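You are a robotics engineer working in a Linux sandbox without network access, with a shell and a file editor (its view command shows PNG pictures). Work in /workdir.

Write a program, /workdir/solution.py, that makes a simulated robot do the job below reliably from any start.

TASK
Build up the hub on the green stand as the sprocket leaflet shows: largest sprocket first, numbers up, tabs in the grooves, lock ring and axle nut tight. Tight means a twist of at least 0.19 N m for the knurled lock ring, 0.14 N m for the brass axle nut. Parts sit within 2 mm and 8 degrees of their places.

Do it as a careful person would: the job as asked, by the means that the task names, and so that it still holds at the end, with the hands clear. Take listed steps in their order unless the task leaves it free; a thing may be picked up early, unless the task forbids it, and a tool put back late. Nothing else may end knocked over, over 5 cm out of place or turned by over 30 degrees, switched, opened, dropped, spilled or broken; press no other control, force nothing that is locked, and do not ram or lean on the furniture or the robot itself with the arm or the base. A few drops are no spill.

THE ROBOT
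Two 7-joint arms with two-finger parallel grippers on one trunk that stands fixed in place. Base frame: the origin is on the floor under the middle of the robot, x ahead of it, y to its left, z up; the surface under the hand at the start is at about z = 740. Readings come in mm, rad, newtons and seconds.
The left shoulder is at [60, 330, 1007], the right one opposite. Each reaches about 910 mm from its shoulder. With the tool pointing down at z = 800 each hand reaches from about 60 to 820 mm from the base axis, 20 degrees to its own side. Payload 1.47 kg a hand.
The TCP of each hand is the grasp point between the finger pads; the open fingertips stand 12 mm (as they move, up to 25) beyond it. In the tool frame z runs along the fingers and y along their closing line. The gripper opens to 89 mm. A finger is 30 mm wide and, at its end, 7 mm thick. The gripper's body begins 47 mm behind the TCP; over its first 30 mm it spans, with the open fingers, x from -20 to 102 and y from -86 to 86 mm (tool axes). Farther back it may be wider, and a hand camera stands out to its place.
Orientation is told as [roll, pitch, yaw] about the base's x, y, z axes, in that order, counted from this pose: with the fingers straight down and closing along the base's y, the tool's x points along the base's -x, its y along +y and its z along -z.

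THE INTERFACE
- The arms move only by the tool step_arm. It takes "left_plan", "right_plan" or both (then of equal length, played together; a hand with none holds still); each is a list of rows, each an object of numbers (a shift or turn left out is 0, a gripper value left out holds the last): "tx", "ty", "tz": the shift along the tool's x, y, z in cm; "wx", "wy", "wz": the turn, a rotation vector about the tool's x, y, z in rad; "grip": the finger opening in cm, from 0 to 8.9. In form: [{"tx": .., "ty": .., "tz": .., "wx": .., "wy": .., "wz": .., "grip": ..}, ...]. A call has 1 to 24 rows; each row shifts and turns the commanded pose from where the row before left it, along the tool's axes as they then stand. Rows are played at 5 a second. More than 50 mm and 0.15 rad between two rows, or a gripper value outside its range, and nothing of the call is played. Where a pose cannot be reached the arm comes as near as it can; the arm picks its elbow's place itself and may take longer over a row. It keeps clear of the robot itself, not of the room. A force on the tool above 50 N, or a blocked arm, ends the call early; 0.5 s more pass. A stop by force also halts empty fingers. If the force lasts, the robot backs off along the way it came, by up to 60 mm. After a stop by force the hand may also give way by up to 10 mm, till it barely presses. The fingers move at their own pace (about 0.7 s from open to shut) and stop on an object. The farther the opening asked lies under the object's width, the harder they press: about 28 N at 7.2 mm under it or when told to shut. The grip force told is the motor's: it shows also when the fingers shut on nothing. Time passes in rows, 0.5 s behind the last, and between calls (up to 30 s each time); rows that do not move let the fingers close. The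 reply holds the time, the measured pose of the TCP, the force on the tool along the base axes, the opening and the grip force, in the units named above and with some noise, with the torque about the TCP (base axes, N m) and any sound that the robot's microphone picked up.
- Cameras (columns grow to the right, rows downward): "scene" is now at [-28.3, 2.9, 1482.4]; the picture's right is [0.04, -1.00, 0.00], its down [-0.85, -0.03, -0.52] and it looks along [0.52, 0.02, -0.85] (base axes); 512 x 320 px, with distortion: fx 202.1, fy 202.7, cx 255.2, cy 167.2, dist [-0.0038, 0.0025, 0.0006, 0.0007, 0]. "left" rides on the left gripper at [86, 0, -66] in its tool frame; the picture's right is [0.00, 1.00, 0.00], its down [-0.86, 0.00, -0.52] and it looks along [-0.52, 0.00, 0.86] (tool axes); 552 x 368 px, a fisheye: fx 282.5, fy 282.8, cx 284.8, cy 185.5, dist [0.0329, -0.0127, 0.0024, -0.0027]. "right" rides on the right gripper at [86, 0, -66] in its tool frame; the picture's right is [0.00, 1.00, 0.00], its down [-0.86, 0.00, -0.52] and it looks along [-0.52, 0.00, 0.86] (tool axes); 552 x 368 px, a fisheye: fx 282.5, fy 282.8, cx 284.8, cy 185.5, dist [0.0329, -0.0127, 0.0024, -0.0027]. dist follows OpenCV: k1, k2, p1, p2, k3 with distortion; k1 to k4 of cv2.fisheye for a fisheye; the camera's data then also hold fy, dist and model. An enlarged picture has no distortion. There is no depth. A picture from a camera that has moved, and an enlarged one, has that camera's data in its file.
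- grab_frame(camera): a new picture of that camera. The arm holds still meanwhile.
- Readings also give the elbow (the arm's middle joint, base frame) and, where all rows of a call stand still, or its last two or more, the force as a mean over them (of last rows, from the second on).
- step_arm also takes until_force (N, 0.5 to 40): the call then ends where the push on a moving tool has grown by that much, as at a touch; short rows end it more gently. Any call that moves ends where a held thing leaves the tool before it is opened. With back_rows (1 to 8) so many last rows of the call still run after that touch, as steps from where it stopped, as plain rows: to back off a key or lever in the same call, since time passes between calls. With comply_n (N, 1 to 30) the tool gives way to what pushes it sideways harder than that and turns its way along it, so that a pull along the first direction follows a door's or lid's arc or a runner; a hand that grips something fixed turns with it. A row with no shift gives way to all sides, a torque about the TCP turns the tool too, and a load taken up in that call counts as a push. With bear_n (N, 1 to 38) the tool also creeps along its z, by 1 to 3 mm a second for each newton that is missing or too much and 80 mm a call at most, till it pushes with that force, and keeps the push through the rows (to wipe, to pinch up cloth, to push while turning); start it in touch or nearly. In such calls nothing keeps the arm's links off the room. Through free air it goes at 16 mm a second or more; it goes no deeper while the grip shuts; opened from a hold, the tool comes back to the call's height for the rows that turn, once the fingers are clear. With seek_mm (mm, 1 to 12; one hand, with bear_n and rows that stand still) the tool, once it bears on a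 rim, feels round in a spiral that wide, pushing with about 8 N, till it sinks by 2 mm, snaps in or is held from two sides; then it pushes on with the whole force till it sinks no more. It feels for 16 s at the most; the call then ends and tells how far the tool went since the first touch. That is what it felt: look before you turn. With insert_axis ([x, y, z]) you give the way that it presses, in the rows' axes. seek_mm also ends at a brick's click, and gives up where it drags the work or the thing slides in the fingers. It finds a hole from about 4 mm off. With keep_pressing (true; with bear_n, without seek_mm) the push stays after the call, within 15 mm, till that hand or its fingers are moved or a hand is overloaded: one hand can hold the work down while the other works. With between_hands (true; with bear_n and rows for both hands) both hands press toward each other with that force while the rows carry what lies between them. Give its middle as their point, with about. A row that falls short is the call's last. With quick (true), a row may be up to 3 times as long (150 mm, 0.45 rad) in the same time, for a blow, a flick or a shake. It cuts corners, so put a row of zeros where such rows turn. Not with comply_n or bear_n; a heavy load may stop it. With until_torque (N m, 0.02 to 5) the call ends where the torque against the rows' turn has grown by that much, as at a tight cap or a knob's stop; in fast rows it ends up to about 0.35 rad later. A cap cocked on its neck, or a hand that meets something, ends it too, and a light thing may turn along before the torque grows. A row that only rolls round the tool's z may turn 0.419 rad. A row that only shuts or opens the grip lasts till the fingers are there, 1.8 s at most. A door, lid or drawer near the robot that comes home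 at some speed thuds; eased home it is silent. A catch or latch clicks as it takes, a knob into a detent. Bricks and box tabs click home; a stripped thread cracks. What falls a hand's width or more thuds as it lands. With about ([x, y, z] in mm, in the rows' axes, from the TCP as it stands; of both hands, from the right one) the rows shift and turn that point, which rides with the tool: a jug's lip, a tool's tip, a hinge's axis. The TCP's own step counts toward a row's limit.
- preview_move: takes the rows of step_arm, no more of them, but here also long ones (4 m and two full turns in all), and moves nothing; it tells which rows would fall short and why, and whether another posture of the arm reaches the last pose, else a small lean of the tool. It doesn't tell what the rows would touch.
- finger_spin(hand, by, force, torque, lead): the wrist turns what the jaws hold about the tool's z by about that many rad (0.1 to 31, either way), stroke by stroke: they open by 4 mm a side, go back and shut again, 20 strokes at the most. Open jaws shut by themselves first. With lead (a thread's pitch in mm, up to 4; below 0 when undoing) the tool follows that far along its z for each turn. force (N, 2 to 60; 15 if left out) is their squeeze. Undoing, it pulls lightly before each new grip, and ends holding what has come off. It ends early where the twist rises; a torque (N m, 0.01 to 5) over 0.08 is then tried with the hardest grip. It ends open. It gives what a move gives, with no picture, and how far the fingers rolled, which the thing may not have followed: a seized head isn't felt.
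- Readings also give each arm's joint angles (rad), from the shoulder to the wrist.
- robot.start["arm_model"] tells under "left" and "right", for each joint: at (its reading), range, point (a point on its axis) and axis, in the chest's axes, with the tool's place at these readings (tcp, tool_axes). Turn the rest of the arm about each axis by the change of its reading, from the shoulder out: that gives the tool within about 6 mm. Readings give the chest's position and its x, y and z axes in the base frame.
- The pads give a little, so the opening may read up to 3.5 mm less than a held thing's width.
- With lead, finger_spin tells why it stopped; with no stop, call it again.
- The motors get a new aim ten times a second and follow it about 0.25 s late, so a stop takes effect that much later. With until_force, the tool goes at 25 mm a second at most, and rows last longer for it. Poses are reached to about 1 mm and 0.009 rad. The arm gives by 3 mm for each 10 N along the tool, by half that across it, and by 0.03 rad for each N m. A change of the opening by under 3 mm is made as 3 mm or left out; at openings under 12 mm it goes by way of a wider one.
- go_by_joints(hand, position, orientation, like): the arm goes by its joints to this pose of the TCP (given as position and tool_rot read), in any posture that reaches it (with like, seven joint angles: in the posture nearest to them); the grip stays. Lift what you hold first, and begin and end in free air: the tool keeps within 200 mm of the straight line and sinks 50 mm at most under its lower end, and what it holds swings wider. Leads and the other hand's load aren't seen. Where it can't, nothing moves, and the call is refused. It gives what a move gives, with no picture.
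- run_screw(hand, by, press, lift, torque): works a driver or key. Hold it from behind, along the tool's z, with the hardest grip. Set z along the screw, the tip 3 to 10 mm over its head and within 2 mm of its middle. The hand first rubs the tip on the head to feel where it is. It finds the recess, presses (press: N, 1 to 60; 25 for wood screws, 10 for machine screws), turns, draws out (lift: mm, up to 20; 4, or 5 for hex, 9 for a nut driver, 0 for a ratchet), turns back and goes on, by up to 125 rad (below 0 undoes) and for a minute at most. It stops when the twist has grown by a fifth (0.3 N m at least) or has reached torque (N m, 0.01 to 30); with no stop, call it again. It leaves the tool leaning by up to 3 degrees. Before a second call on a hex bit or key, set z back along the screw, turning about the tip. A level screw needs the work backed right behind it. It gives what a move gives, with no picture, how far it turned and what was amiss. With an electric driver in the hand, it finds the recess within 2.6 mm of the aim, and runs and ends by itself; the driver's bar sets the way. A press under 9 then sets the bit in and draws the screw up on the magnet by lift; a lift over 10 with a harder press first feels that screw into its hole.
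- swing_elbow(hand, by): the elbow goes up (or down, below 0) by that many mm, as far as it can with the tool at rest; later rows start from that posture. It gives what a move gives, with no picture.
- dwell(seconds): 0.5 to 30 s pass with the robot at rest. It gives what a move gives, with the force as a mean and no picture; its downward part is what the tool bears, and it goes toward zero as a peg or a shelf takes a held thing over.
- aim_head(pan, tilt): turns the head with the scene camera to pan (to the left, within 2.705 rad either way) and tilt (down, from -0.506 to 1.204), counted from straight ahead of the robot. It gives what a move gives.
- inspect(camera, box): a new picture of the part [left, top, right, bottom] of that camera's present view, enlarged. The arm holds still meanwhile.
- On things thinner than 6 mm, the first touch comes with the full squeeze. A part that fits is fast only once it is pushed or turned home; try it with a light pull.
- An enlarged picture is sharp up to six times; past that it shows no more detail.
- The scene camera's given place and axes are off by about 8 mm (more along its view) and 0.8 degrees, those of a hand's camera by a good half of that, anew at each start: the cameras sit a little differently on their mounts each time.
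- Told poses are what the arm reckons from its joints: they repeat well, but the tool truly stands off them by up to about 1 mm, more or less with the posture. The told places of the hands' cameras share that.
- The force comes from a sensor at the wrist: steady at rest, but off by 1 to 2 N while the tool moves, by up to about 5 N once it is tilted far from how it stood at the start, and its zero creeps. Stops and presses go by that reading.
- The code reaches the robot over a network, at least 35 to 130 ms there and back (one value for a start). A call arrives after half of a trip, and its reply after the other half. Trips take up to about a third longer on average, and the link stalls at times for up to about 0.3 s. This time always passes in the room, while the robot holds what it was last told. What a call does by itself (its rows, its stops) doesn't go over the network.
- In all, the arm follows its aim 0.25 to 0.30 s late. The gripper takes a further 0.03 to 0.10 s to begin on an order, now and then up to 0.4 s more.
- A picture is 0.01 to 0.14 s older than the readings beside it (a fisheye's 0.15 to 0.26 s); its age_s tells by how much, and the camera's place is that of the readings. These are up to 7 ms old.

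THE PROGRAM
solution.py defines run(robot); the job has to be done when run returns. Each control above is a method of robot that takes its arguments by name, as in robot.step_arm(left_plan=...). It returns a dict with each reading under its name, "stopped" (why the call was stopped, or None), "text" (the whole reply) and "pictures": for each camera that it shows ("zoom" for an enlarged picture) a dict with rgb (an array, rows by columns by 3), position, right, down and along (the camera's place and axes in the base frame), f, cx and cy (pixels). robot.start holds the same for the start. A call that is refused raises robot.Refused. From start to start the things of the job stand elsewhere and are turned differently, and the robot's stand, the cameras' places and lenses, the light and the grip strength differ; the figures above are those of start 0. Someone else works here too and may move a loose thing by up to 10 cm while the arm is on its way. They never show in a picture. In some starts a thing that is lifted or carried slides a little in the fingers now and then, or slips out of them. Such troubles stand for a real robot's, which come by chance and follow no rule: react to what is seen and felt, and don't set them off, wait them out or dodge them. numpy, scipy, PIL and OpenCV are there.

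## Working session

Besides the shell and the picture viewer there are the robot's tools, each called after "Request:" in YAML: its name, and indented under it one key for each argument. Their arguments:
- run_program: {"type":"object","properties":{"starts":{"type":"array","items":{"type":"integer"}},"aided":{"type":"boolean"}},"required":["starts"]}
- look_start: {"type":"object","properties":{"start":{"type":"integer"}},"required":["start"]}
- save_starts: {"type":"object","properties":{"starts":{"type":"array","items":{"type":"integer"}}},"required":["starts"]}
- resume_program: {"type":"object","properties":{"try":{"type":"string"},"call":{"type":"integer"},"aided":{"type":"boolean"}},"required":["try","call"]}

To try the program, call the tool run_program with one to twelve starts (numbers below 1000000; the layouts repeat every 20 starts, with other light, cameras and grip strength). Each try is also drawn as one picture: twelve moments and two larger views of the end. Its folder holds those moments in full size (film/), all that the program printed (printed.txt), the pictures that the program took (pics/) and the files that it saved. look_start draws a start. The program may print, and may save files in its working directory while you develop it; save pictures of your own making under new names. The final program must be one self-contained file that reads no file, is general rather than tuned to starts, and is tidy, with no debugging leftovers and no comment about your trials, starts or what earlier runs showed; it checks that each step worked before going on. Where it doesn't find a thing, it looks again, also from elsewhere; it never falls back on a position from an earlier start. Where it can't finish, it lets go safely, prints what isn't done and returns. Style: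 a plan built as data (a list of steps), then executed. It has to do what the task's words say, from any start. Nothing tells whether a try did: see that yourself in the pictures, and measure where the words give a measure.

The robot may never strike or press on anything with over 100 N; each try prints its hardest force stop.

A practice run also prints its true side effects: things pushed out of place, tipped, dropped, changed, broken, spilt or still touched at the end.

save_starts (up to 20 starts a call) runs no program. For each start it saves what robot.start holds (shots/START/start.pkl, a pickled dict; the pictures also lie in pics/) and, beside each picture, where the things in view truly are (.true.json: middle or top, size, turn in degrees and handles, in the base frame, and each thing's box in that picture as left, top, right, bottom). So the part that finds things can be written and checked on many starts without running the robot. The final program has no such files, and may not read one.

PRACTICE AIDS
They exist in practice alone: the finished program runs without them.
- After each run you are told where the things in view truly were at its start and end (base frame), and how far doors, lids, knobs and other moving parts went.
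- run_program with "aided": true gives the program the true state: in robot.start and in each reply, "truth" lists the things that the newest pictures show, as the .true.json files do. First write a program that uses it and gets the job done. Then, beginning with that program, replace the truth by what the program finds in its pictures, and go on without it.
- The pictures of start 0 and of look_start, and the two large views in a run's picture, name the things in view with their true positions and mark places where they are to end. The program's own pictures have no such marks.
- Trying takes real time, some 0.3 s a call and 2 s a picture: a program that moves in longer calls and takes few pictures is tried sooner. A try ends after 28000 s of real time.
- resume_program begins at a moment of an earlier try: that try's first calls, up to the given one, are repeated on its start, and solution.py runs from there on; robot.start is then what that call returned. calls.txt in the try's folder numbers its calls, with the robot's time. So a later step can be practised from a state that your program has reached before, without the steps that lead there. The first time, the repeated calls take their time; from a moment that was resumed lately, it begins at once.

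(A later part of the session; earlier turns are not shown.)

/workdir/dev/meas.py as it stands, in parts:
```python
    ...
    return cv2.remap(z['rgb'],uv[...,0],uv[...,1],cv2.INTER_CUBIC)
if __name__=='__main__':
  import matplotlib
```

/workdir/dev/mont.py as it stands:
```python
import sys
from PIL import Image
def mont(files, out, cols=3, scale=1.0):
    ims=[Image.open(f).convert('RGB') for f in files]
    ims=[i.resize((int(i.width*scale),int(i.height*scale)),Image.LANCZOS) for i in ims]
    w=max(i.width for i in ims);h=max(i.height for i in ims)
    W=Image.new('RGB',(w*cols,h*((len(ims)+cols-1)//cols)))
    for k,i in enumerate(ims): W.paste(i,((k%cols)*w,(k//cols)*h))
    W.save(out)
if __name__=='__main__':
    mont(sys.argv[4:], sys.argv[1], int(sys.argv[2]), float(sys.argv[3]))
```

View /workdir/pics/m.png

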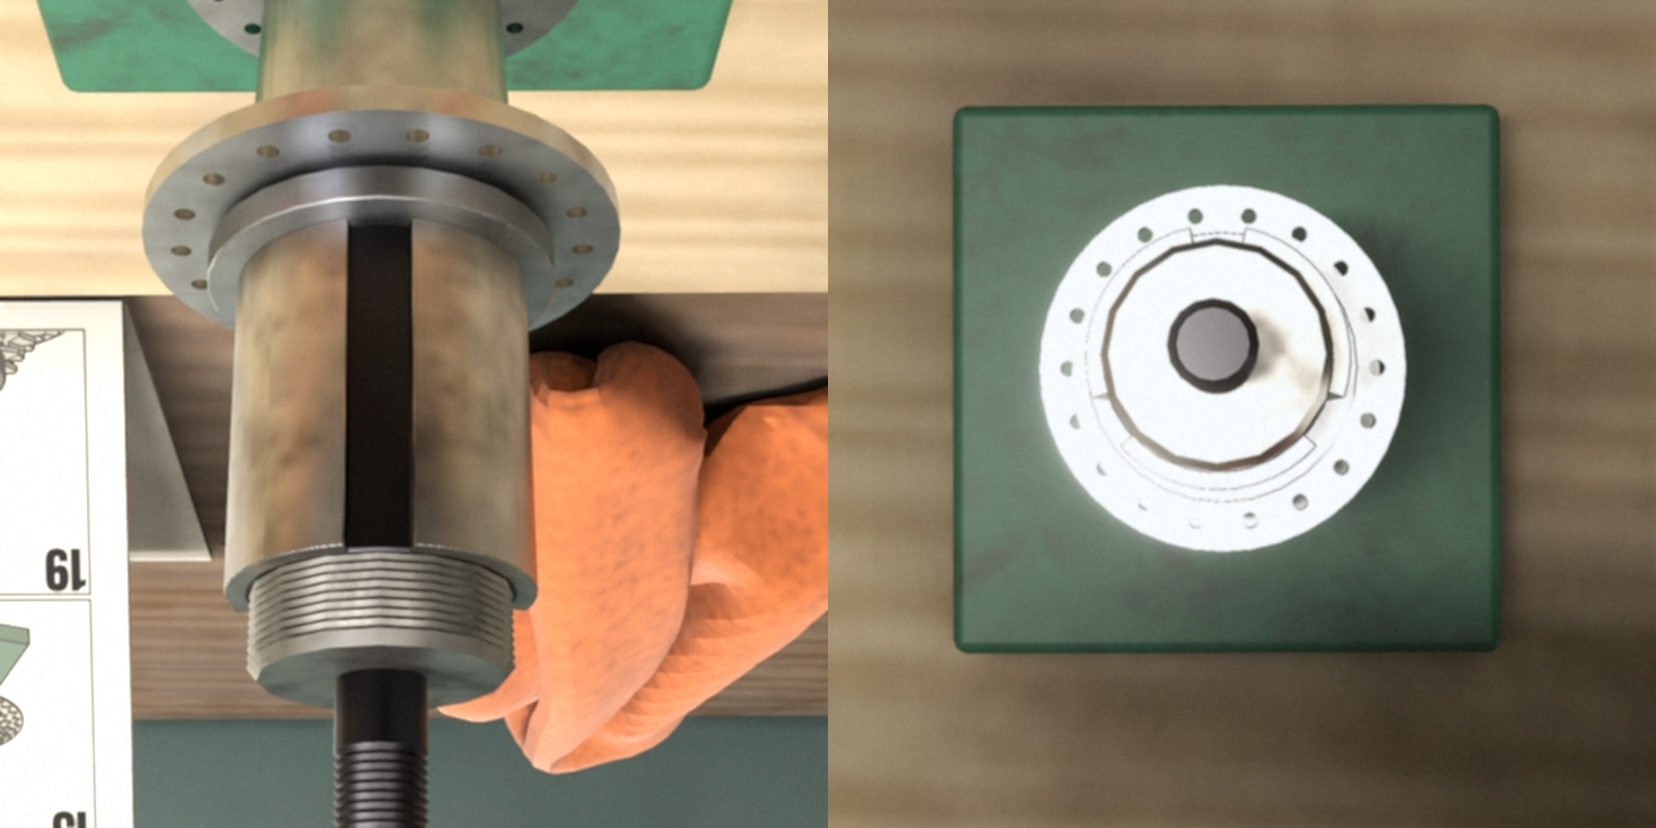

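```bash
cd /workdir; cat > dev/lib1.py <<'EOF'
import numpy as np, cv2, pickle, math
from scipy.spatial.transform import Rotation as Rot
np.set_printoptions(suppress=True, precision=3, linewidth=200)
R0 = np.diag([-1.0, 1.0, -1.0])
PI = math.pi
def rmat(rpy): return Rot.from_euler('xyz', rpy).as_matrix() @ R0
def rpy_of(R): return Rot.from_matrix(R @ R0).as_euler('xyz')
def tip_of(w):
    a = math.acos((w/2 - 9.0)/55.0); return 12 + 55*math.sin(a) - 42.04
def fproj(pic, P):
    d = np.asarray(P, float) - pic['position']
    x, y, z = d @ pic['right'], d @ pic['down'], d @ pic['along']
    if pic.get('model') == 'fisheye':
        r = np.hypot(x, y); th = np.arctan2(r, z); k = pic['dist']
        td = th*(1+k[0]*th**2+k[1]*th**4+k[2]*th**6+k[3]*th**8); s = td/np.maximum(r, 1e-9)
        return np.stack([pic['cx']+pic['f']*x*s, pic['cy']+pic['fy']*y*s], -1)
    return np.stack([pic['cx']+pic['f']*x/z, pic['cy']+pic.get('fy', pic['f'])*y/z], -1)
CAM_P = np.array([86., 0, -66]); CAM_R = np.array([[0,1,0],[-0.856,0,-0.517],[-0.517,0,0.856]]).T
LENS = dict(f=282.5, fy=282.8, cx=284.8, cy=185.5, dist=[0.0329,-0.0127,0.0024,-0.0027], model='fisheye')
class Arm:
    def __init__(s, bot, h):
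        s.b, s.h, s.r = bot, h, bot.r; s.sync()
    def get(s, k): return np.array(s.b.last[s.h+'_'+k], float)
    @property
    def p(s): return s.get('position')
    @property
    def R(s): return rmat(s.get('tool_rot'))
    @property
    def F(s): return s.get('wrist_force')
    @property
    def w(s): return float(s.get('grip_width'))
    def sync(s): s.cp, s.cR = s.p, s.R
    def say(s, t=''):
        print(f"{t} {s.h} t={s.b.last['time']} cmd{s.cp.round(2)} p{s.p} rot{s.get('tool_rot')} F{s.F} T{s.get('torque')} w={s.w} gf={s.get('finger_force')} {s.b.last['stopped'] or ''} {s.b.last.get('sound','')}")
    def rows(s, p, R=None, step=40., astep=0.14, grip=None, n=None):
        R = s.cR if R is None else R; p = np.array(p, float); p0, Rc = s.cp, s.cR
        rv = Rot.from_matrix(Rc.T @ R).as_rotvec()
        n = n or max(1, int(np.ceil(max(np.linalg.norm(p-p0)/step, np.linalg.norm(rv)/astep)-1e-6)))
        out = []
        for i in range(n):
            d = Rc.T @ (p-p0)/n/10
            row = dict(tx=d[0], ty=d[1], tz=d[2], wx=rv[0]/n, wy=rv[1]/n, wz=rv[2]/n)
            if grip is not None: row['grip'] = grip/10
            out.append({k: float(v) for k, v in row.items()})
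            Rc = Rc @ Rot.from_rotvec(rv/n).as_matrix()
        s.cp, s.cR = p, R
        return out
    def play(s, rows, t='', **kw):
        while rows:
            s.b.last = s.r.step_arm(**{s.h+'_plan': rows[:24]}, **kw); rows = rows[24:]
            if s.b.last['stopped']: break
        s.say(t)
        if s.b.last['stopped']: s.sync()
        return s.b.last
    def move(s, p, R=None, grip=None, step=40., t='move', **kw):
        return s.play(s.rows(p, R, step=step, grip=grip), t, **kw)
    def by(s, d, **kw): return s.move(s.cp+np.array(d, float), **kw)
    def grip(s, w): return s.play([{'grip': w/10}], 'grip')
    def rest(s, n=3): return s.play([{}]*n, 'rest')
    def fk(s, q):
        m = s.b.model[s.h]; R = np.eye(3); t = np.zeros(3); J = []
        for qi, q0, pt, ax in zip(q, m['at'], m['point'], m['axis']):
            pt, ax = np.array(pt), np.array(ax)/np.linalg.norm(ax)
            J.append((R@pt+t, R@ax)); Q = Rot.from_rotvec(ax*(qi-q0)).as_matrix()
            t = t + R@(pt - Q@pt); R = R@Q
        p = R@np.array(m['tcp'])+t; A = R@np.array(m['tool_axes']).T
        return p + [0,0,1007], A, np.array([np.r_[np.cross(a, p-o), a*300] for o, a in J]).T
    def ik(s, p, R, j3=-0.3):
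        sg = 1 if s.h == 'right' else -1
        az = math.atan2(p[1]+sg*330, p[0]-60)*sg; yaw = rpy_of(R)[2]*sg
        q = np.array([az-j3, 0, j3, 1.9, 0, 1.2, (az-yaw) % (2*PI) - PI])
        for i in range(100):
            pp, A, J = s.fk(q); e = np.r_[p-pp, Rot.from_matrix(R@A.T).as_rotvec()*300]; J[:,2] = 0
            dq = J.T@np.linalg.solve(J@J.T+100*np.eye(6), e); q += dq*min(1, 0.3/abs(dq).max())
            if np.linalg.norm(e) < 0.1: break
        return q
    def jump(s, p, R, j3=-0.3):
        p = np.array(p, float); q = s.ik(p, R, j3)
        s.b.last = s.r.go_by_joints(hand=s.h, position=[float(v) for v in p], orientation=[float(v) for v in rpy_of(R)], like=[float(v) for v in q])
        s.cp, s.cR = p, R; s.say('jump'); print('   q', q, s.get('joint angles'))
    def cam(s):
        C = s.R @ CAM_R; d = dict(s.b.lens[s.h]); d.update(position=s.p + s.R@CAM_P, right=C[:,0], down=C[:,1], along=C[:,2]); return d
    def zoom(s, P, rad, name=None):
        c = s.cam(); uv = fproj(c, P); w = max(46, c['f']*rad/np.linalg.norm(np.array(P)-c['position']))
        u, v = np.clip(uv[0], w, 552-w), np.clip(uv[1], w, 368-w)
        r = s.r.inspect(camera=s.h, box=[int(round(x)) for x in (u-w, v-w, u+w, v+w)])
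        z = dict(r['pictures']['zoom']); z['tcp'] = (s.p, s.R); z['w'] = s.w
        if 'truth' in r: s.b.truth = r['truth']
        if name: pickle.dump(z, open(name+'.pkl', 'wb')); cv2.imwrite(name+'.png', z['rgb'][..., ::-1])
        return z
    def eye(s, P, dist, R):
        return np.array(P) - R@CAM_R[:,2]*dist - R@CAM_P, R
class Bot:
    def __init__(s, robot):
        s.r = robot; s.last = robot.start; s.model = robot.start.get('arm_model')
        s.lens = {h: ({k: robot.start['pictures'][h][k] for k in LENS} if h in robot.start.get('pictures', {}) else LENS) for h in ('left','right')}
        s.L, s.Rt = Arm(s, 'left'), Arm(s, 'right')
    def tell(s, names=None):
        r = s.r.grab_frame(camera='scene')
        for t in r.get('truth', []):
            if names is None or any(n in t['name'] for n in names): print('   TRUTH', t['name'], t['centre'], t['size'], t['yaw'], t['tilt'], t['foot_top_z'])
EOF
cat > dev/e5.py <<'EOF'
def run(robot):
    b = Bot(robot); L, R = b.L, b.Rt
    R.jump([350, -400, 1020], rmat((0,0,-PI/2)))
    L.jump([440, 250, 1020], rmat((0,0,-PI/2)))
    P=[445,-41,850]
    L.move(*L.eye(P,260,rmat((0,-0.9,-PI/2)))); L.zoom([445,-41,860],50,'hubside'); L.zoom([445,-41,790],60,'hubside2')
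    robot.grab_frame(camera='left')
    L.move(*L.eye([440,-100,1000],330,rmat((0,-1.03,-PI/2))))
    R.move([440, -100, 1000])
    L.zoom([440,-100,1030],100,'g89')
    R.grip(41); L.zoom([440,-100,1030],100,'g41')
    R.grip(0); L.zoom([440,-100,1030],100,'g0'); L.zoom([440,-100,990],40,'g0tip')
    robot.grab_frame(camera='right')
    R.move([440, -100, 1000], rmat((0,0,0)), grip=89)
    L.zoom([420,-100,1030],100,'gside'); L.zoom([440,-60,1000],40,'gsidetip')
    L.move([440, 350, 1020], rmat((0,0,-PI/2)))
    R.move([440, -250, 1020], rmat((0,0,0)))
    for n,P,rad in [('lock',[420,-378,760],35),('nut',[328,-392,755],22),('s12',[418,-286,760],35),('ring',[330,-327,758],30)]:
        R.move(*R.eye(P,200,rmat((0,-0.6,0)))); R.zoom(P,rad,n)
EOF
cat dev/lib1.py dev/e5.py > solution.py
```

```text
(no output)
```

Request:
run_program:
  starts: [0]
  aided: true

```text
start 0: the program ran to its end; ended at 32 s after 28 calls; force stops 0; side effects: none; picture: runs/007_start0/film.png
truly, at the start (base frame, mm): spoke guard middle [518.0, 270.0, 762.0], turned -90.0 degrees; twenty-eight-tooth sprocket middle [522.0, 120.0, 762.0], turned -90.0 degrees; spacer ring middle [302.0, 181.0, 760.0], turned -90.0 degrees; twenty-four-tooth sprocket middle [525.0, -340.0, 762.0], turned -90.0 degrees; spacer ring middle [308.0, 111.0, 760.0], turned -90.0 degrees; twenty-one-tooth sprocket middle [360.0, 265.0, 762.0], turned -90.0 degrees; spacer ring middle [308.0, 41.0, 760.0], turned -90.0 degrees; nineteen-tooth sprocket middle [535.0, -210.0, 762.0], turned -90.0 degrees; spacer ring middle [308.0, -123.0, 760.0], turned -90.0 degrees; seventeen-tooth sprocket middle [395.0, 139.0, 762.0], turned -90.0 degrees; spacer ring middle [315.0, -191.0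, 760.0], turned -90.0 degrees; fifteen-tooth sprocket middle [435.0, -191.0, 762.0], turned -90.0 degrees; spacer ring middle [318.0, -259.0, 760.0], turned -90.0 degrees; thirteen-tooth sprocket middle [312.0, -41.0, 762.0], turned -90.0 degrees; spacer ring middle [330.0, -327.0, 760.0], turned -90.0 degrees; twelve-tooth sprocket middle [418.0, -286.0, 762.0], turned -90.0 degrees
truly, at the end (base frame, mm): spoke guard middle [518.0, 270.0, 762.0], turned -90.0 degrees; twenty-eight-tooth sprocket middle [522.0, 120.0, 762.0], turned -90.0 degrees; spacer ring middle [302.0, 181.0, 760.0], turned -90.0 degrees; twenty-four-tooth sprocket middle [525.0, -340.0, 762.0], turned -90.0 degrees; spacer ring middle [308.0, 111.0, 760.0], turned -90.0 degrees; twenty-one-tooth sprocket middle [360.0, 265.0, 762.0], turned -90.0 degrees; spacer ring middle [308.0, 41.0, 760.0], turned -90.0 degrees; nineteen-tooth sprocket middle [535.0, -210.0, 762.0], turned -90.0 degrees; spacer ring middle [308.0, -123.0, 760.0], turned -90.0 degrees; seventeen-tooth sprocket middle [395.0, 139.0, 762.0], turned -90.0 degrees; spacer ring middle [315.0, -191.0, 760.0], turned -90.0 degrees; fifteen-tooth sprocket middle [435.0, -191.0, 762.0], turned -90.0 degrees; spacer ring middle [318.0, -259.0, 760.0], turned -90.0 degrees; thirteen-tooth sprocket middle [312.0, -41.0, 762.0], turned -90.0 degrees; spacer ring middle [330.0, -327.0, 760.0], turned -90.0 degrees; twelve-tooth sprocket middle [418.0, -286.0, 762.0], turned -90.0 degrees
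jump right t=2.2 cmd[ 350. -400. 1020.] p[ 349.3 -400.4 1019.9] rot[ 0.003 -0.002 -1.576] F[0.2 0.4 0.2] T[-0.06  0.04  0.  ] w=88.8 gf=0.0  
   q [ 0.153 -0.659 -0.3    2.438 -0.187  1.345 -1.616] [ 0.154 -0.665 -0.3    2.442 -0.19   1.342 -1.609]
jump left t=7.9 cmd[ 440.  250. 1020.] p[ 440.1  250.  1019.7] rot[-0.002  0.002 -1.569] F[-0.1  0.3  0. ] T[-0.05 -0.01  0.  ] w=88.8 gf=0.1  
   q [ 0.549 -0.318 -0.3    2.196 -0.097  1.252  1.865] [ 0.489 -0.311 -0.246  2.194 -0.08   1.251  1.852]
move left t=9.8 cmd[445.   111.74 909.39] p[445.3 112.3 909.7] rot[-0.005 -0.899 -1.569] F[-0.1  0.   0.2] T[ 0.02 -0.01  0.01] w=88.8 gf=0.1  
move left t=11.6 cmd[ 440.    129.15 1038.91] p[ 439.8  129.2 1038.5] rot[ 0.003 -1.026 -1.574] F[-0.2 -0.5  0.3] T[ 0.09 -0.01  0.02] w=88.8 gf=0.0  
move right t=14.0 cmd[ 440. -100. 1000.] p[440.8 -99.  999.4] rot[-0.002  0.    -1.571] F[ 0.2  0.4 -0.1] T[-0.06  0.02  0.  ] w=88.8 gf=0.1  
grip right t=15.2 cmd[ 440. -100. 1000.] p[440.7 -99.3 999.8] rot[ 0.     0.002 -1.573] F[0.2 0.1 0. ] T[-0.01  0.03  0.  ] w=40.8 gf=0.0  
grip right t=16.4 cmd[ 440. -100. 1000.] p[440.7 -99.3 999.9] rot[ 0.     0.002 -1.573] F[ 0.1  0.1 -0.1] T[-0.02  0.02  0.01] w=0.0 gf=18.2  
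move right t=19.6 cmd[ 440. -100. 1000.] p[439.8 -99.7 999.9] rot[ 0.     0.002 -0.002] F[ 0.1  0.4 -0.1] T[-0.07  0.01  0.  ] w=88.8 gf=0.0  
move left t=22.7 cmd[ 440.  350. 1020.] p[ 440.   349.1 1020. ] rot[-0.002 -0.004 -1.571] F[-0.1 -0.1  0.3] T[ 0.01 -0.02 -0.01] w=88.8 gf=0.1  
move right t=24.1 cmd[ 440. -250. 1020.] p[ 440.  -249.8 1019.8] rot[0.003 0.001 0.   ] F[ 0.2  0.8 -0.1] T[-0.12  0.03  0.  ] w=88.8 gf=0.2  
move right t=26.9 cmd[ 346.24 -378.    837.  ] p[ 346.1 -378.3  836.9] rot[ 0.005 -0.604 -0.002] F[ 0.4  0.4 -0.5] T[-0.07  0.    0.  ] w=88.8 gf=0.2  
move right t=29.1 cmd[ 254.24 -392.    832.  ] p[ 292.5 -386.4  833.7] rot[ 0.    -0.602  0.   ] F[ 0.3  0.3 -0.1] T[-0.05  0.02  0.02] w=88.8 gf=0.0  
move right t=30.7 cmd[ 344.24 -286.    837.  ] p[ 383.5 -280.3  838.7] rot[ 0.    -0.601  0.   ] F[ 0.1  0.3 -0.2] T[-0.04 -0.01  0.02] w=88.8 gf=0.1  
move right t=31.9 cmd[ 256.24 -327.    835.  ] p[ 307.7 -315.   837.4] rot[ 0.    -0.604  0.002] F[ 0.2  0.2 -0.2] T[-0.02  0.    0.02] w=88.8 gf=0.1
```

```bash
cd /workdir/runs/007_start0; python3 ../../dev/mont.py ../../pics/m.png 4 0.9 hubside.png hubside2.png g89.png g41.png g0.png g0tip.png gside.png gsidetip.png lock.png nut.png s12.png ring.png
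```

```text
(no output)
```

View /workdir/pics/m.png

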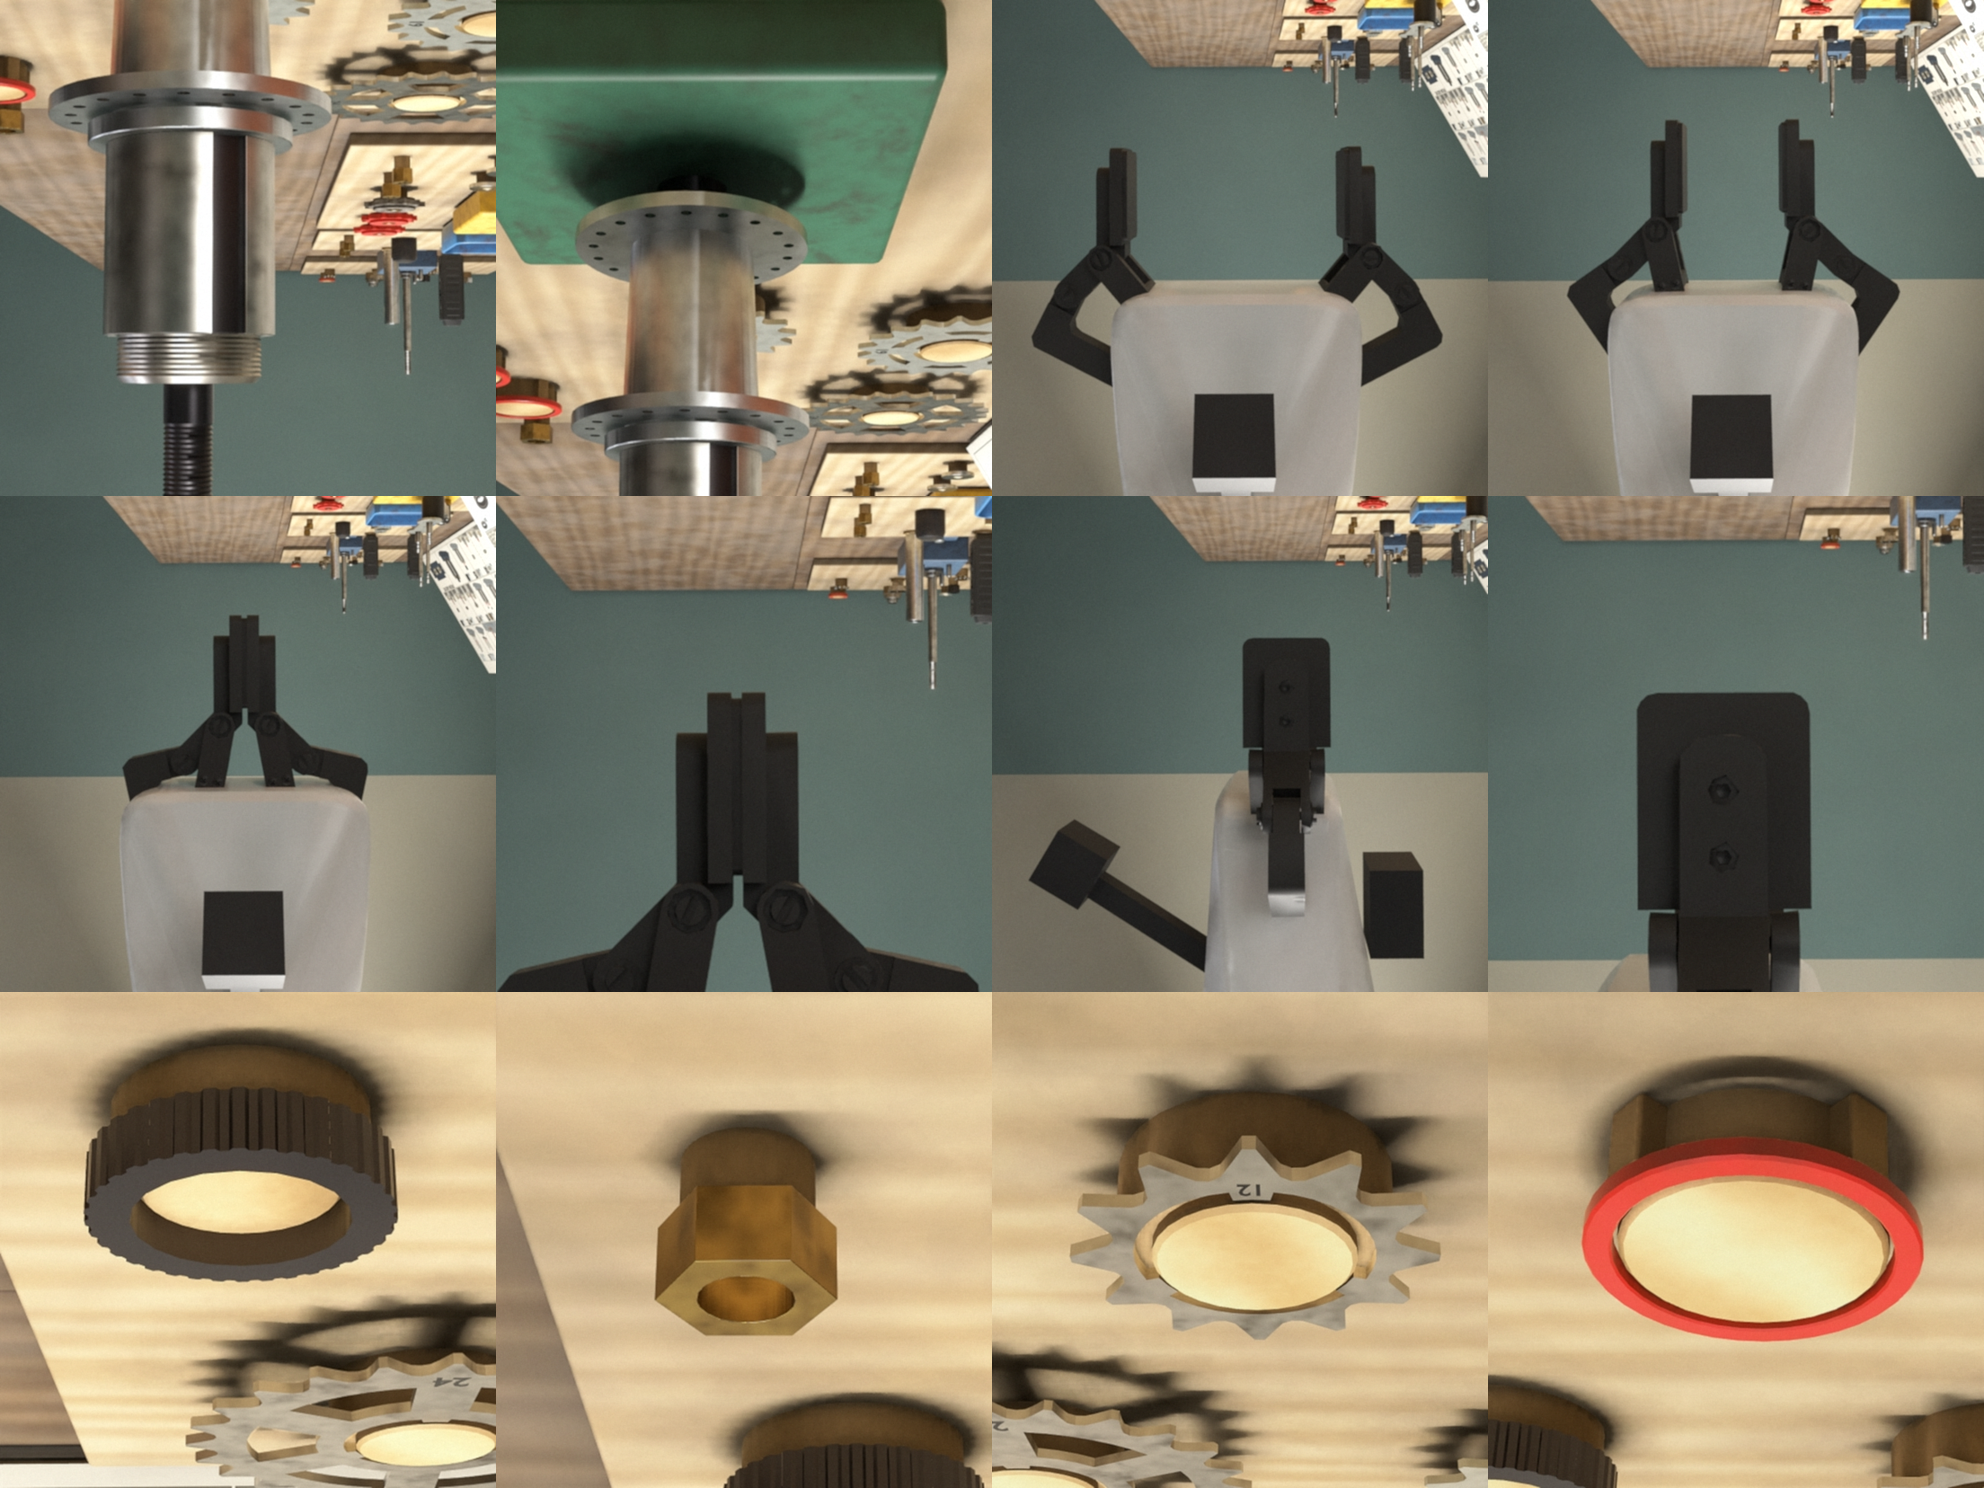

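```bash
cd /workdir; cat > dev/m2.py <<'EOF'
import pickle, numpy as np, cv2
exec(open('dev/lib1.py').read())
def plane(z, O, U, V, us, vs, res, step=10):
    u=np.arange(us[0],us[1],res); v=np.arange(vs[1],vs[0],-res)
    UU,VV=np.meshgrid(u,v); W=np.array(O)+UU[...,None]*np.array(U)+VV[...,None]*np.array(V)
    uv=fproj(z,W).astype(np.float32); im=cv2.remap(z['rgb'],uv[...,0],uv[...,1],cv2.INTER_CUBIC).copy()
    im=(255*(im/255.)**0.7).astype(np.uint8)
    for a in range(int(np.ceil(us[0]/step))*step,us[1],step):
        x=int((a-us[0])/res); im[::3,x]=(255,255,0); cv2.putText(im,str(a),(x+2,12),0,0.4,(255,0,0))
    for a in range(int(np.ceil(vs[0]/step))*step+step,vs[1],step):
        y=int((vs[1]-a)/res); im[y,::3]=(255,255,0); cv2.putText(im,str(a),(2,y-2),0,0.4,(255,0,0))
    return im
if __name__=='__main__':
    D='runs/007_start0/'; ld=lambda n:pickle.load(open(D+n+'.pkl','rb'))
    a=plane(ld('hubside'),[445,-41,0],[1,0,0],[0,0,1],(-40,40),(800,920),0.125)
    b=plane(ld('hubside2'),[445,-41,0],[1,0,0],[0,0,1],(-60,60),(735,855),0.125)
    cv2.imwrite('pics/m.png',np.hstack([a,b])[...,::-1])
    print(ld('hubside')['position'])
EOF
python3 dev/m2.py
```

```text
[445.9 217.1 883.7]
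```

View /workdir/pics/m.png

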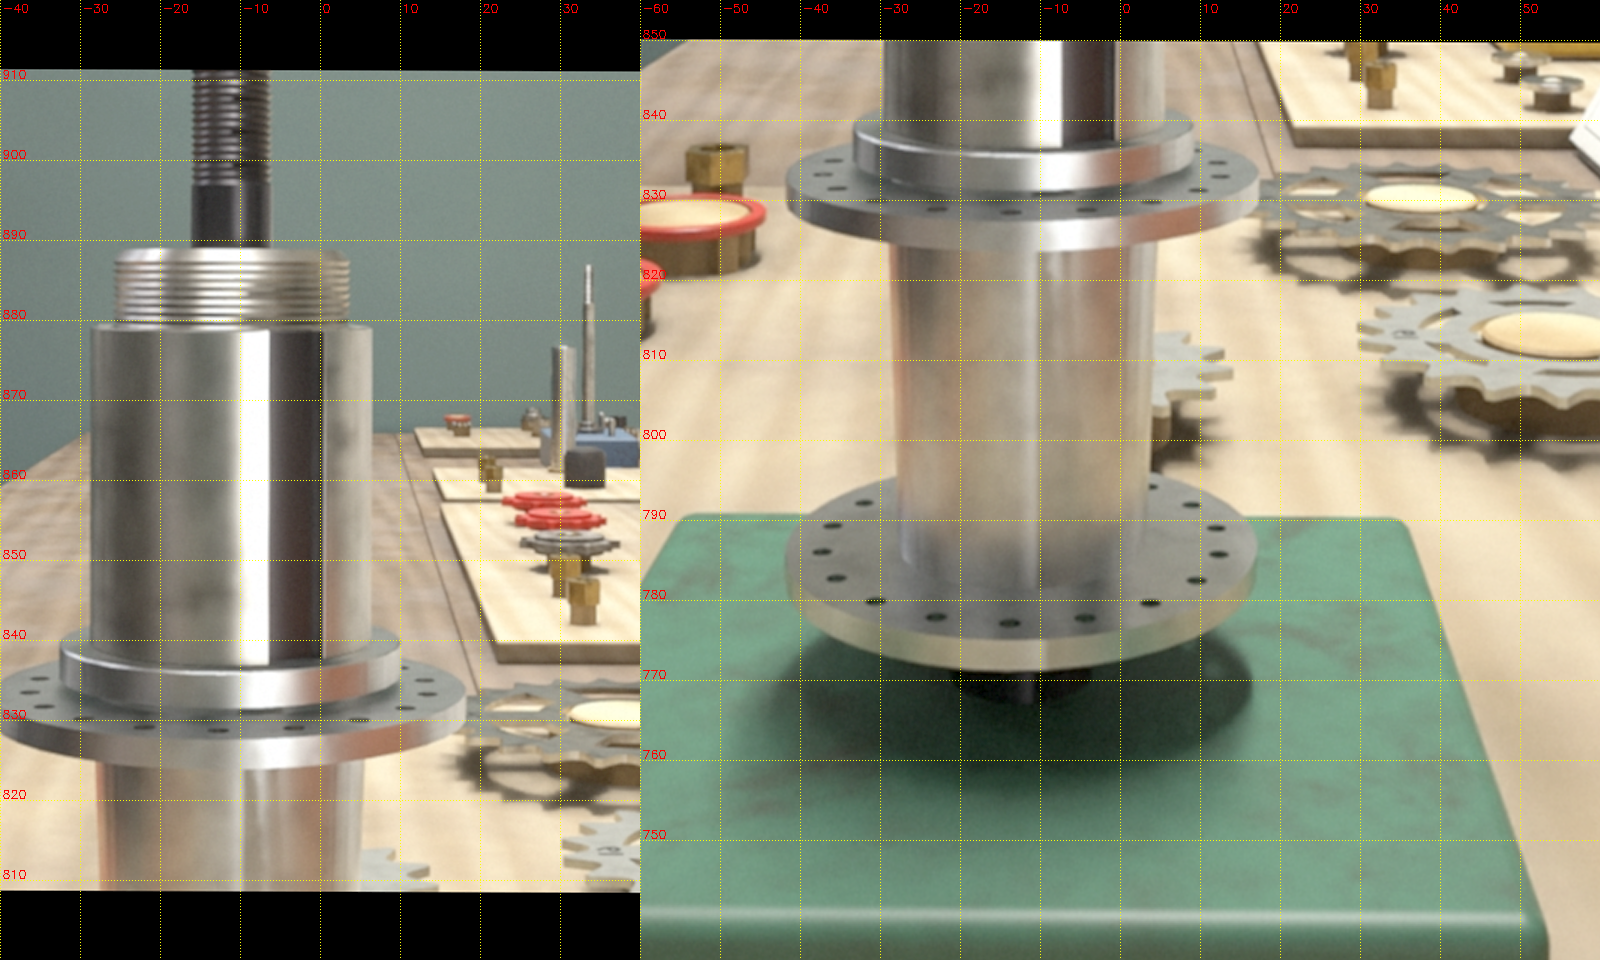

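```bash
cd /workdir; cat > dev/e6.py <<'EOF'
def run(robot):
    b = Bot(robot); L, R = b.L, b.Rt
    R.jump([350, -400, 1020], rmat((0,0,-PI/2)))
    L.jump([440, 200, 900], rmat((0,0,PI*5/6)))
    # board height
    for w in (0, 48, 80):
        L.grip(w); L.move([440,200,760+tip_of(w)])
        L.by([0,0,-25], step=1.2, until_force=2, t='touch'); print(' tip z', L.p[2]-tip_of(w)); L.rest()
        L.by([0,0,20])
    L.by([0,0,60])
    for name, C, w, yaw in (('guard',[518,270,763],62,PI*5/6),('s28',[522,120,763],54,PI*2/3)):
        Rm = rmat((0,PI/4,yaw)); corner = Rm@np.array([-15,0,tip_of(w)])
        L.move(np.array(C)-corner+[0,0,40], Rm, grip=w)
        L.move(np.array(C)-corner+[0,0,4], step=10)
        L.zoom(C, 60, name+'_pre')
        L.by([0,0,-11], step=1.1, until_force=2, t='touch'); print(' corner z', (L.p+corner)[2]); L.rest()
        L.zoom(C, 60, name+'_in')
        L.by([0,0,60])
    L.move([395,139,800], rmat((0,0,PI/2)), grip=88)
    for yaw in (90, 95, 100):
        L.move([395,139,757+tip_of(73)], rmat((0,0,np.radians(yaw))), step=10)
        L.grip(71); L.rest(); L.grip(60); L.rest(); L.zoom([395,139,763], 50, f's17_{yaw}'); L.grip(88)
    L.by([0,0,60])
    b.tell(['seventeen','guard','eight'])
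EOF
cat dev/lib1.py dev/e6.py > solution.py
```

```text
(no output)
```

Request:
run_program:
  starts: [0]
  aided: true

```text
start 0: the program ran to its end; ended at 65 s after 56 calls; force stops 0; side effects: none; picture: runs/008_start0/film.png
truly, at the start (base frame, mm): spoke guard middle [518.0, 270.0, 762.0], turned -90.0 degrees; twenty-eight-tooth sprocket middle [522.0, 120.0, 762.0], turned -90.0 degrees; spacer ring middle [302.0, 181.0, 760.0], turned -90.0 degrees; twenty-four-tooth sprocket middle [525.0, -340.0, 762.0], turned -90.0 degrees; spacer ring middle [308.0, 111.0, 760.0], turned -90.0 degrees; twenty-one-tooth sprocket middle [360.0, 265.0, 762.0], turned -90.0 degrees; spacer ring middle [308.0, 41.0, 760.0], turned -90.0 degrees; nineteen-tooth sprocket middle [535.0, -210.0, 762.0], turned -90.0 degrees; spacer ring middle [308.0, -123.0, 760.0], turned -90.0 degrees; seventeen-tooth sprocket middle [395.0, 139.0, 762.0], turned -90.0 degrees; spacer ring middle [315.0, -191.0, 760.0], turned -90.0 degrees; fifteen-tooth sprocket middle [435.0, -191.0, 762.0], turned -90.0 degrees; spacer ring middle [318.0, -259.0, 760.0], turned -90.0 degrees; thirteen-tooth sprocket middle [312.0, -41.0, 762.0], turned -90.0 degrees; spacer ring middle [330.0, -327.0, 760.0], turned -90.0 degrees; twelve-tooth sprocket middle [418.0, -286.0, 762.0], turned -90.0 degrees
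truly, at the end (base frame, mm): spoke guard middle [518.0, 270.0, 762.0], turned -90.0 degrees; twenty-eight-tooth sprocket middle [522.0, 120.0, 762.0], turned -90.0 degrees; spacer ring middle [302.0, 181.0, 760.0], turned -90.0 degrees; twenty-four-tooth sprocket middle [525.0, -340.0, 762.0], turned -90.0 degrees; spacer ring middle [308.0, 111.0, 760.0], turned -90.0 degrees; twenty-one-tooth sprocket middle [360.0, 265.0, 762.0], turned -90.0 degrees; spacer ring middle [308.0, 41.0, 760.0], turned -90.0 degrees; nineteen-tooth sprocket middle [535.0, -210.0, 762.0], turned -90.0 degrees; spacer ring middle [308.0, -123.0, 760.0], turned -90.0 degrees; seventeen-tooth sprocket middle [395.0, 139.0, 762.0], turned -88.0 degrees; spacer ring middle [315.0, -191.0, 760.0], turned -90.0 degrees; fifteen-tooth sprocket middle [435.0, -191.0, 762.0], turned -90.0 degrees; spacer ring middle [318.0, -259.0, 760.0], turned -90.0 degrees; thirteen-tooth sprocket middle [312.0, -41.0, 762.0], turned -90.0 degrees; spacer ring middle [330.0, -327.0, 760.0], turned -90.0 degrees; twelve-tooth sprocket middle [418.0, -286.0, 762.0], turned -90.0 degrees
7 773.9] rot[-0.002  0.003  1.569] F[0.  0.1 0.5] T[-0.01 -0.03  0.  ] w=72.8 gf=27.4  
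rest left t=50.9 cmd[395.   139.   774.59] p[395.1 138.7 773.9] rot[-0.002  0.003  1.569] F[0.1 0.2 0.5] T[-0.02 -0.01  0.  ] w=72.8 gf=27.6  
grip left t=51.9 cmd[395.   139.   774.59] p[394.6 138.6 773.9] rot[-0.002  0.003  1.569] F[-0.3  0.   0.1] T[ 0.   -0.05  0.  ] w=87.7 gf=0.0  
move left t=52.7 cmd[395.   139.   774.59] p[394.6 138.6 773.9] rot[-0.002  0.004  1.66 ] F[ 0.  -0.1  0.2] T[0.02 0.01 0.  ] w=87.7 gf=0.1  
grip left t=53.6 cmd[395.   139.   774.59] p[394.6 138.7 774. ] rot[0.    0.004 1.658] F[-0.1 -0.1  0.3] T[0. 0. 0.] w=73.6 gf=18.2  
rest left t=54.8 cmd[395.   139.   774.59] p[394.5 138.7 774. ] rot[0.    0.004 1.658] F[ 0.2 -0.2  0.3] T[0.01 0.01 0.  ] w=73.6 gf=18.1  
grip left t=56.1 cmd[395.   139.   774.59] p[394.5 138.7 774. ] rot[0.    0.004 1.658] F[-0.1 -0.2  0.3] T[0.03 0.01 0.  ] w=73.6 gf=27.8  
rest left t=57.2 cmd[395.   139.   774.59] p[394.5 138.7 774. ] rot[0.    0.004 1.658] F[-0.2 -0.1  0.1] T[ 0.02 -0.01  0.  ] w=73.6 gf=27.1  
grip left t=58.3 cmd[395.   139.   774.59] p[394.5 138.7 774. ] rot[0.    0.004 1.658] F[-0.1 -0.3  0.1] T[0.04 0.   0.  ] w=87.7 gf=0.1  
move left t=59.1 cmd[395.   139.   774.59] p[394.4 138.8 773. ] rot[0.    0.003 1.745] F[-0.1  0.   0.2] T[ 0.01 -0.01  0.  ] w=87.7 gf=0.2  
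grip left t=60.2 cmd[395.   139.   774.59] p[394.6 138.7 773.9] rot[0.002 0.005 1.745] F[-0.9  0.7  3. ] T[-0.02  0.02 -0.02] w=73.3 gf=18.1  
rest left t=61.4 cmd[395.   139.   774.59] p[394.6 138.7 773.9] rot[0.002 0.005 1.745] F[-0.9  0.6  3. ] T[-0.02  0.02 -0.02] w=73.3 gf=17.9  
grip left t=62.2 cmd[395.   139.   774.59] p[394.7 138.6 773.9] rot[0.003 0.005 1.745] F[-0.9  1.   3.2] T[-0.04  0.07 -0.02] w=73.3 gf=27.4  
rest left t=63.3 cmd[395.   139.   774.59] p[394.7 138.6 773.9] rot[0.003 0.005 1.745] F[-1.1  0.9  3.3] T[-0.04  0.04 -0.02] w=73.3 gf=27.5  
grip left t=64.4 cmd[395.   139.   774.59] p[394.8 138.7 772.8] rot[0.003 0.005 1.745] F[-0.1  0.   0.4] T[-0.01 -0.01 -0.01] w=88.0 gf=0.1  
move left t=65.3 cmd[395.   139.   834.59] p[394.7 138.5 833.6] rot[-0.002  0.002  1.744] F[-0.4 -0.3  0.1] T[ 0.04 -0.05 -0.01] w=88.0 gf=0.1  
   TRUTH spoke guard [518.0, 270.0, 762.0] [124.0, 124.0, 2.0] -90.0 0 [761.0, 763.0]
   TRUTH twenty-eight-tooth sprocket [522.0, 120.0, 762.0] [118.0, 118.0, 2.0] -90.0 0 [761.0, 763.0]
   TRUTH seventeen-tooth sprocket [395.0, 139.0, 762.0] [73.0, 74.0, 2.0] -88.0 0 [761.0, 763.0]
```

```bash
cd /workdir; cat runs/008_start0/printed.txt | head -24; cd runs/008_start0;  python3 ../../dev/mont.py ../../pics/m.png 4 0.9 guard_pre.png guard_in.png s28_pre.png s28_in.png s17_90.png s17_95.png s17_100.png
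```

```text
jump right t=2.2 cmd[ 350. -400. 1020.] p[ 349.7 -399.8 1019.6] rot[ 0.     0.    -1.572] F[0.5 0.2 0. ] T[-0.03  0.08  0.01] w=88.8 gf=0.0  
   q [ 0.153 -0.659 -0.3    2.438 -0.187  1.345 -1.616] [ 0.155 -0.661 -0.302  2.44  -0.187  1.344 -1.613]
jump left t=5.6 cmd[440. 200. 900.] p[439.7 200.2 900. ] rot[-0.002 -0.002  2.618] F[-0.1  0.   0.3] T[ 0.   -0.02  0.  ] w=88.8 gf=0.1  
   q [ 0.635 -0.143 -0.3    2.396 -0.055  0.884 -0.151] [ 0.724 -0.148 -0.387  2.395 -0.075  0.888 -0.134]
grip left t=7.0 cmd[440. 200. 900.] p[439.7 200.2 900. ] rot[-0.002 -0.002  2.618] F[0.1 0.1 0. ] T[-0.01  0.03  0.  ] w=0.0 gf=22.9  
move left t=8.2 cmd[440.   200.   784.22] p[440.4 200.3 784.8] rot[-0.002 -0.003  2.618] F[0.  0.3 0.3] T[-0.04 -0.01  0.  ] w=0.0 gf=22.9  
touch left t=10.9 cmd[440.   200.   759.22] p[440.  200.  773.4] rot[-0.002 -0.002  2.618] F[-0.6  0.2  0.4] T[-0.02 -0.05  0.  ] w=0.0 gf=22.4 stopped in row 11 (left hand): the force on the tool changed by as much as was asked; the commanded pose now lies on the row's line, as far along as the tool got 
 tip z 749.1813601349978
rest left t=12.1 cmd[440.  200.  773.4] p[440.1 200.  773.4] rot[-0.003 -0.002  2.618] F[-0.2  0.   0.3] T[ 0.   -0.02  0.  ] w=0.0 gf=23.2  
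move left t=12.9 cmd[440.  200.  793.4] p[439.5 200.2 793.2] rot[-0.003 -0.002  2.618] F[-0.1  0.1 -0.3] T[-0.02 -0.02  0.  ] w=0.0 gf=23.1  
grip left t=14.1 cmd[440.  200.  793.4] p[439.7 200.2 793.3] rot[-0.003 -0.002  2.618] F[-0.2  0.   0. ] T[ 0.01 -0.03  0.  ] w=48.0 gf=0.0  
move left t=14.8 cmd[440.   200.   782.88] p[439.6 200.4 783.1] rot[-0.003 -0.003  2.618] F[-0.2 -0.1  0.3] T[ 0.02 -0.02  0.  ] w=48.0 gf=0.0  
touch left t=17.6 cmd[440.   200.   757.88] p[439.9 199.9 772.5] rot[-0.002 -0.002  2.618] F[-0.4  0.1  0.5] T[ 0.   -0.03 -0.01] w=48.0 gf=0.1 stopped in row 11 (left hand): the force on the tool changed by as much as was asked; the commanded pose now lies on the row's line, as far along as the tool got 
 tip z 749.6249737787082
rest left t=18.8 cmd[439.9 199.9 772.5] p[440.  199.9 772.5] rot[-0.003 -0.002  2.618] F[-0.5  0.   0.2] T[-0.01 -0.06  0.  ] w=48.0 gf=0.1  
move left t=19.6 cmd[439.9 199.9 792.5] p[439.6 200.2 792.8] rot[-0.003 -0.002  2.618] F[-0.2  0.1  0.3] T[ 0.   -0.03  0.  ] w=48.0 gf=0.0  
grip left t=20.7 cmd[439.9 199.9 792.5] p[439.7 200.2 792.8] rot[-0.003 -0.002  2.618] F[-0.1  0.1  0.2] T[-0.01 -0.01 -0.01] w=80.0 gf=0.0  
move left t=21.5 cmd[440.   200.   775.39] p[440.4 199.7 775.5] rot[-0.002 -0.002  2.618] F[-0.3  0.5  1.3] T[ 0.    0.   -0.03] w=80.0 gf=0.4  
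touch left t=23.0 cmd[440.   200.   750.39] p[440.6 200.2 772.7] rot[-0.002 -0.002  2.618] F[0.1 0.8 1. ] T[-0.03 -0.02 -0.01] w=80.0 gf=0.1 stopped in row 5 (left hand): the force on the tool changed by as much as was asked; the commanded pose now lies on the row's line, as far along as the tool got 
 tip z 757.3087332335979
rest left t=24.2 cmd[440.6 200.2 772.7] p[440.6 200.1 772.7] rot[-0.003 -0.002  2.618] F[0.1 0.7 0.9] T[ 0.   -0.02 -0.01] w=80.0 gf=0.1  
move left t=24.9 cmd[440.6 200.2 792.7] p[440.2 200.  792.6] rot[-0.003 -0.002  2.618] F[-0.2 -0.1  0.1] T[ 0.02 -0.03 -0.01] w=80.0 gf=0.1  
move left t=25.9 cmd[440.6 200.2 852.7] p[439.6 200.3 852.5] rot[-0.003  0.     2.618] F[-0.3 -0.1 -0.2] T[ 0.02 -0.04 -0.01] w=80.0 gf=0.1  
move left t=27.9 cmd[514.71 271.9  828.01] p[514.8 271.7 827.6] rot[-0.001  0.788  2.615] F[0.6 0.2 0.8] T[ 0.03  0.14 -0.05] w=62.1 gf=0.0  
```

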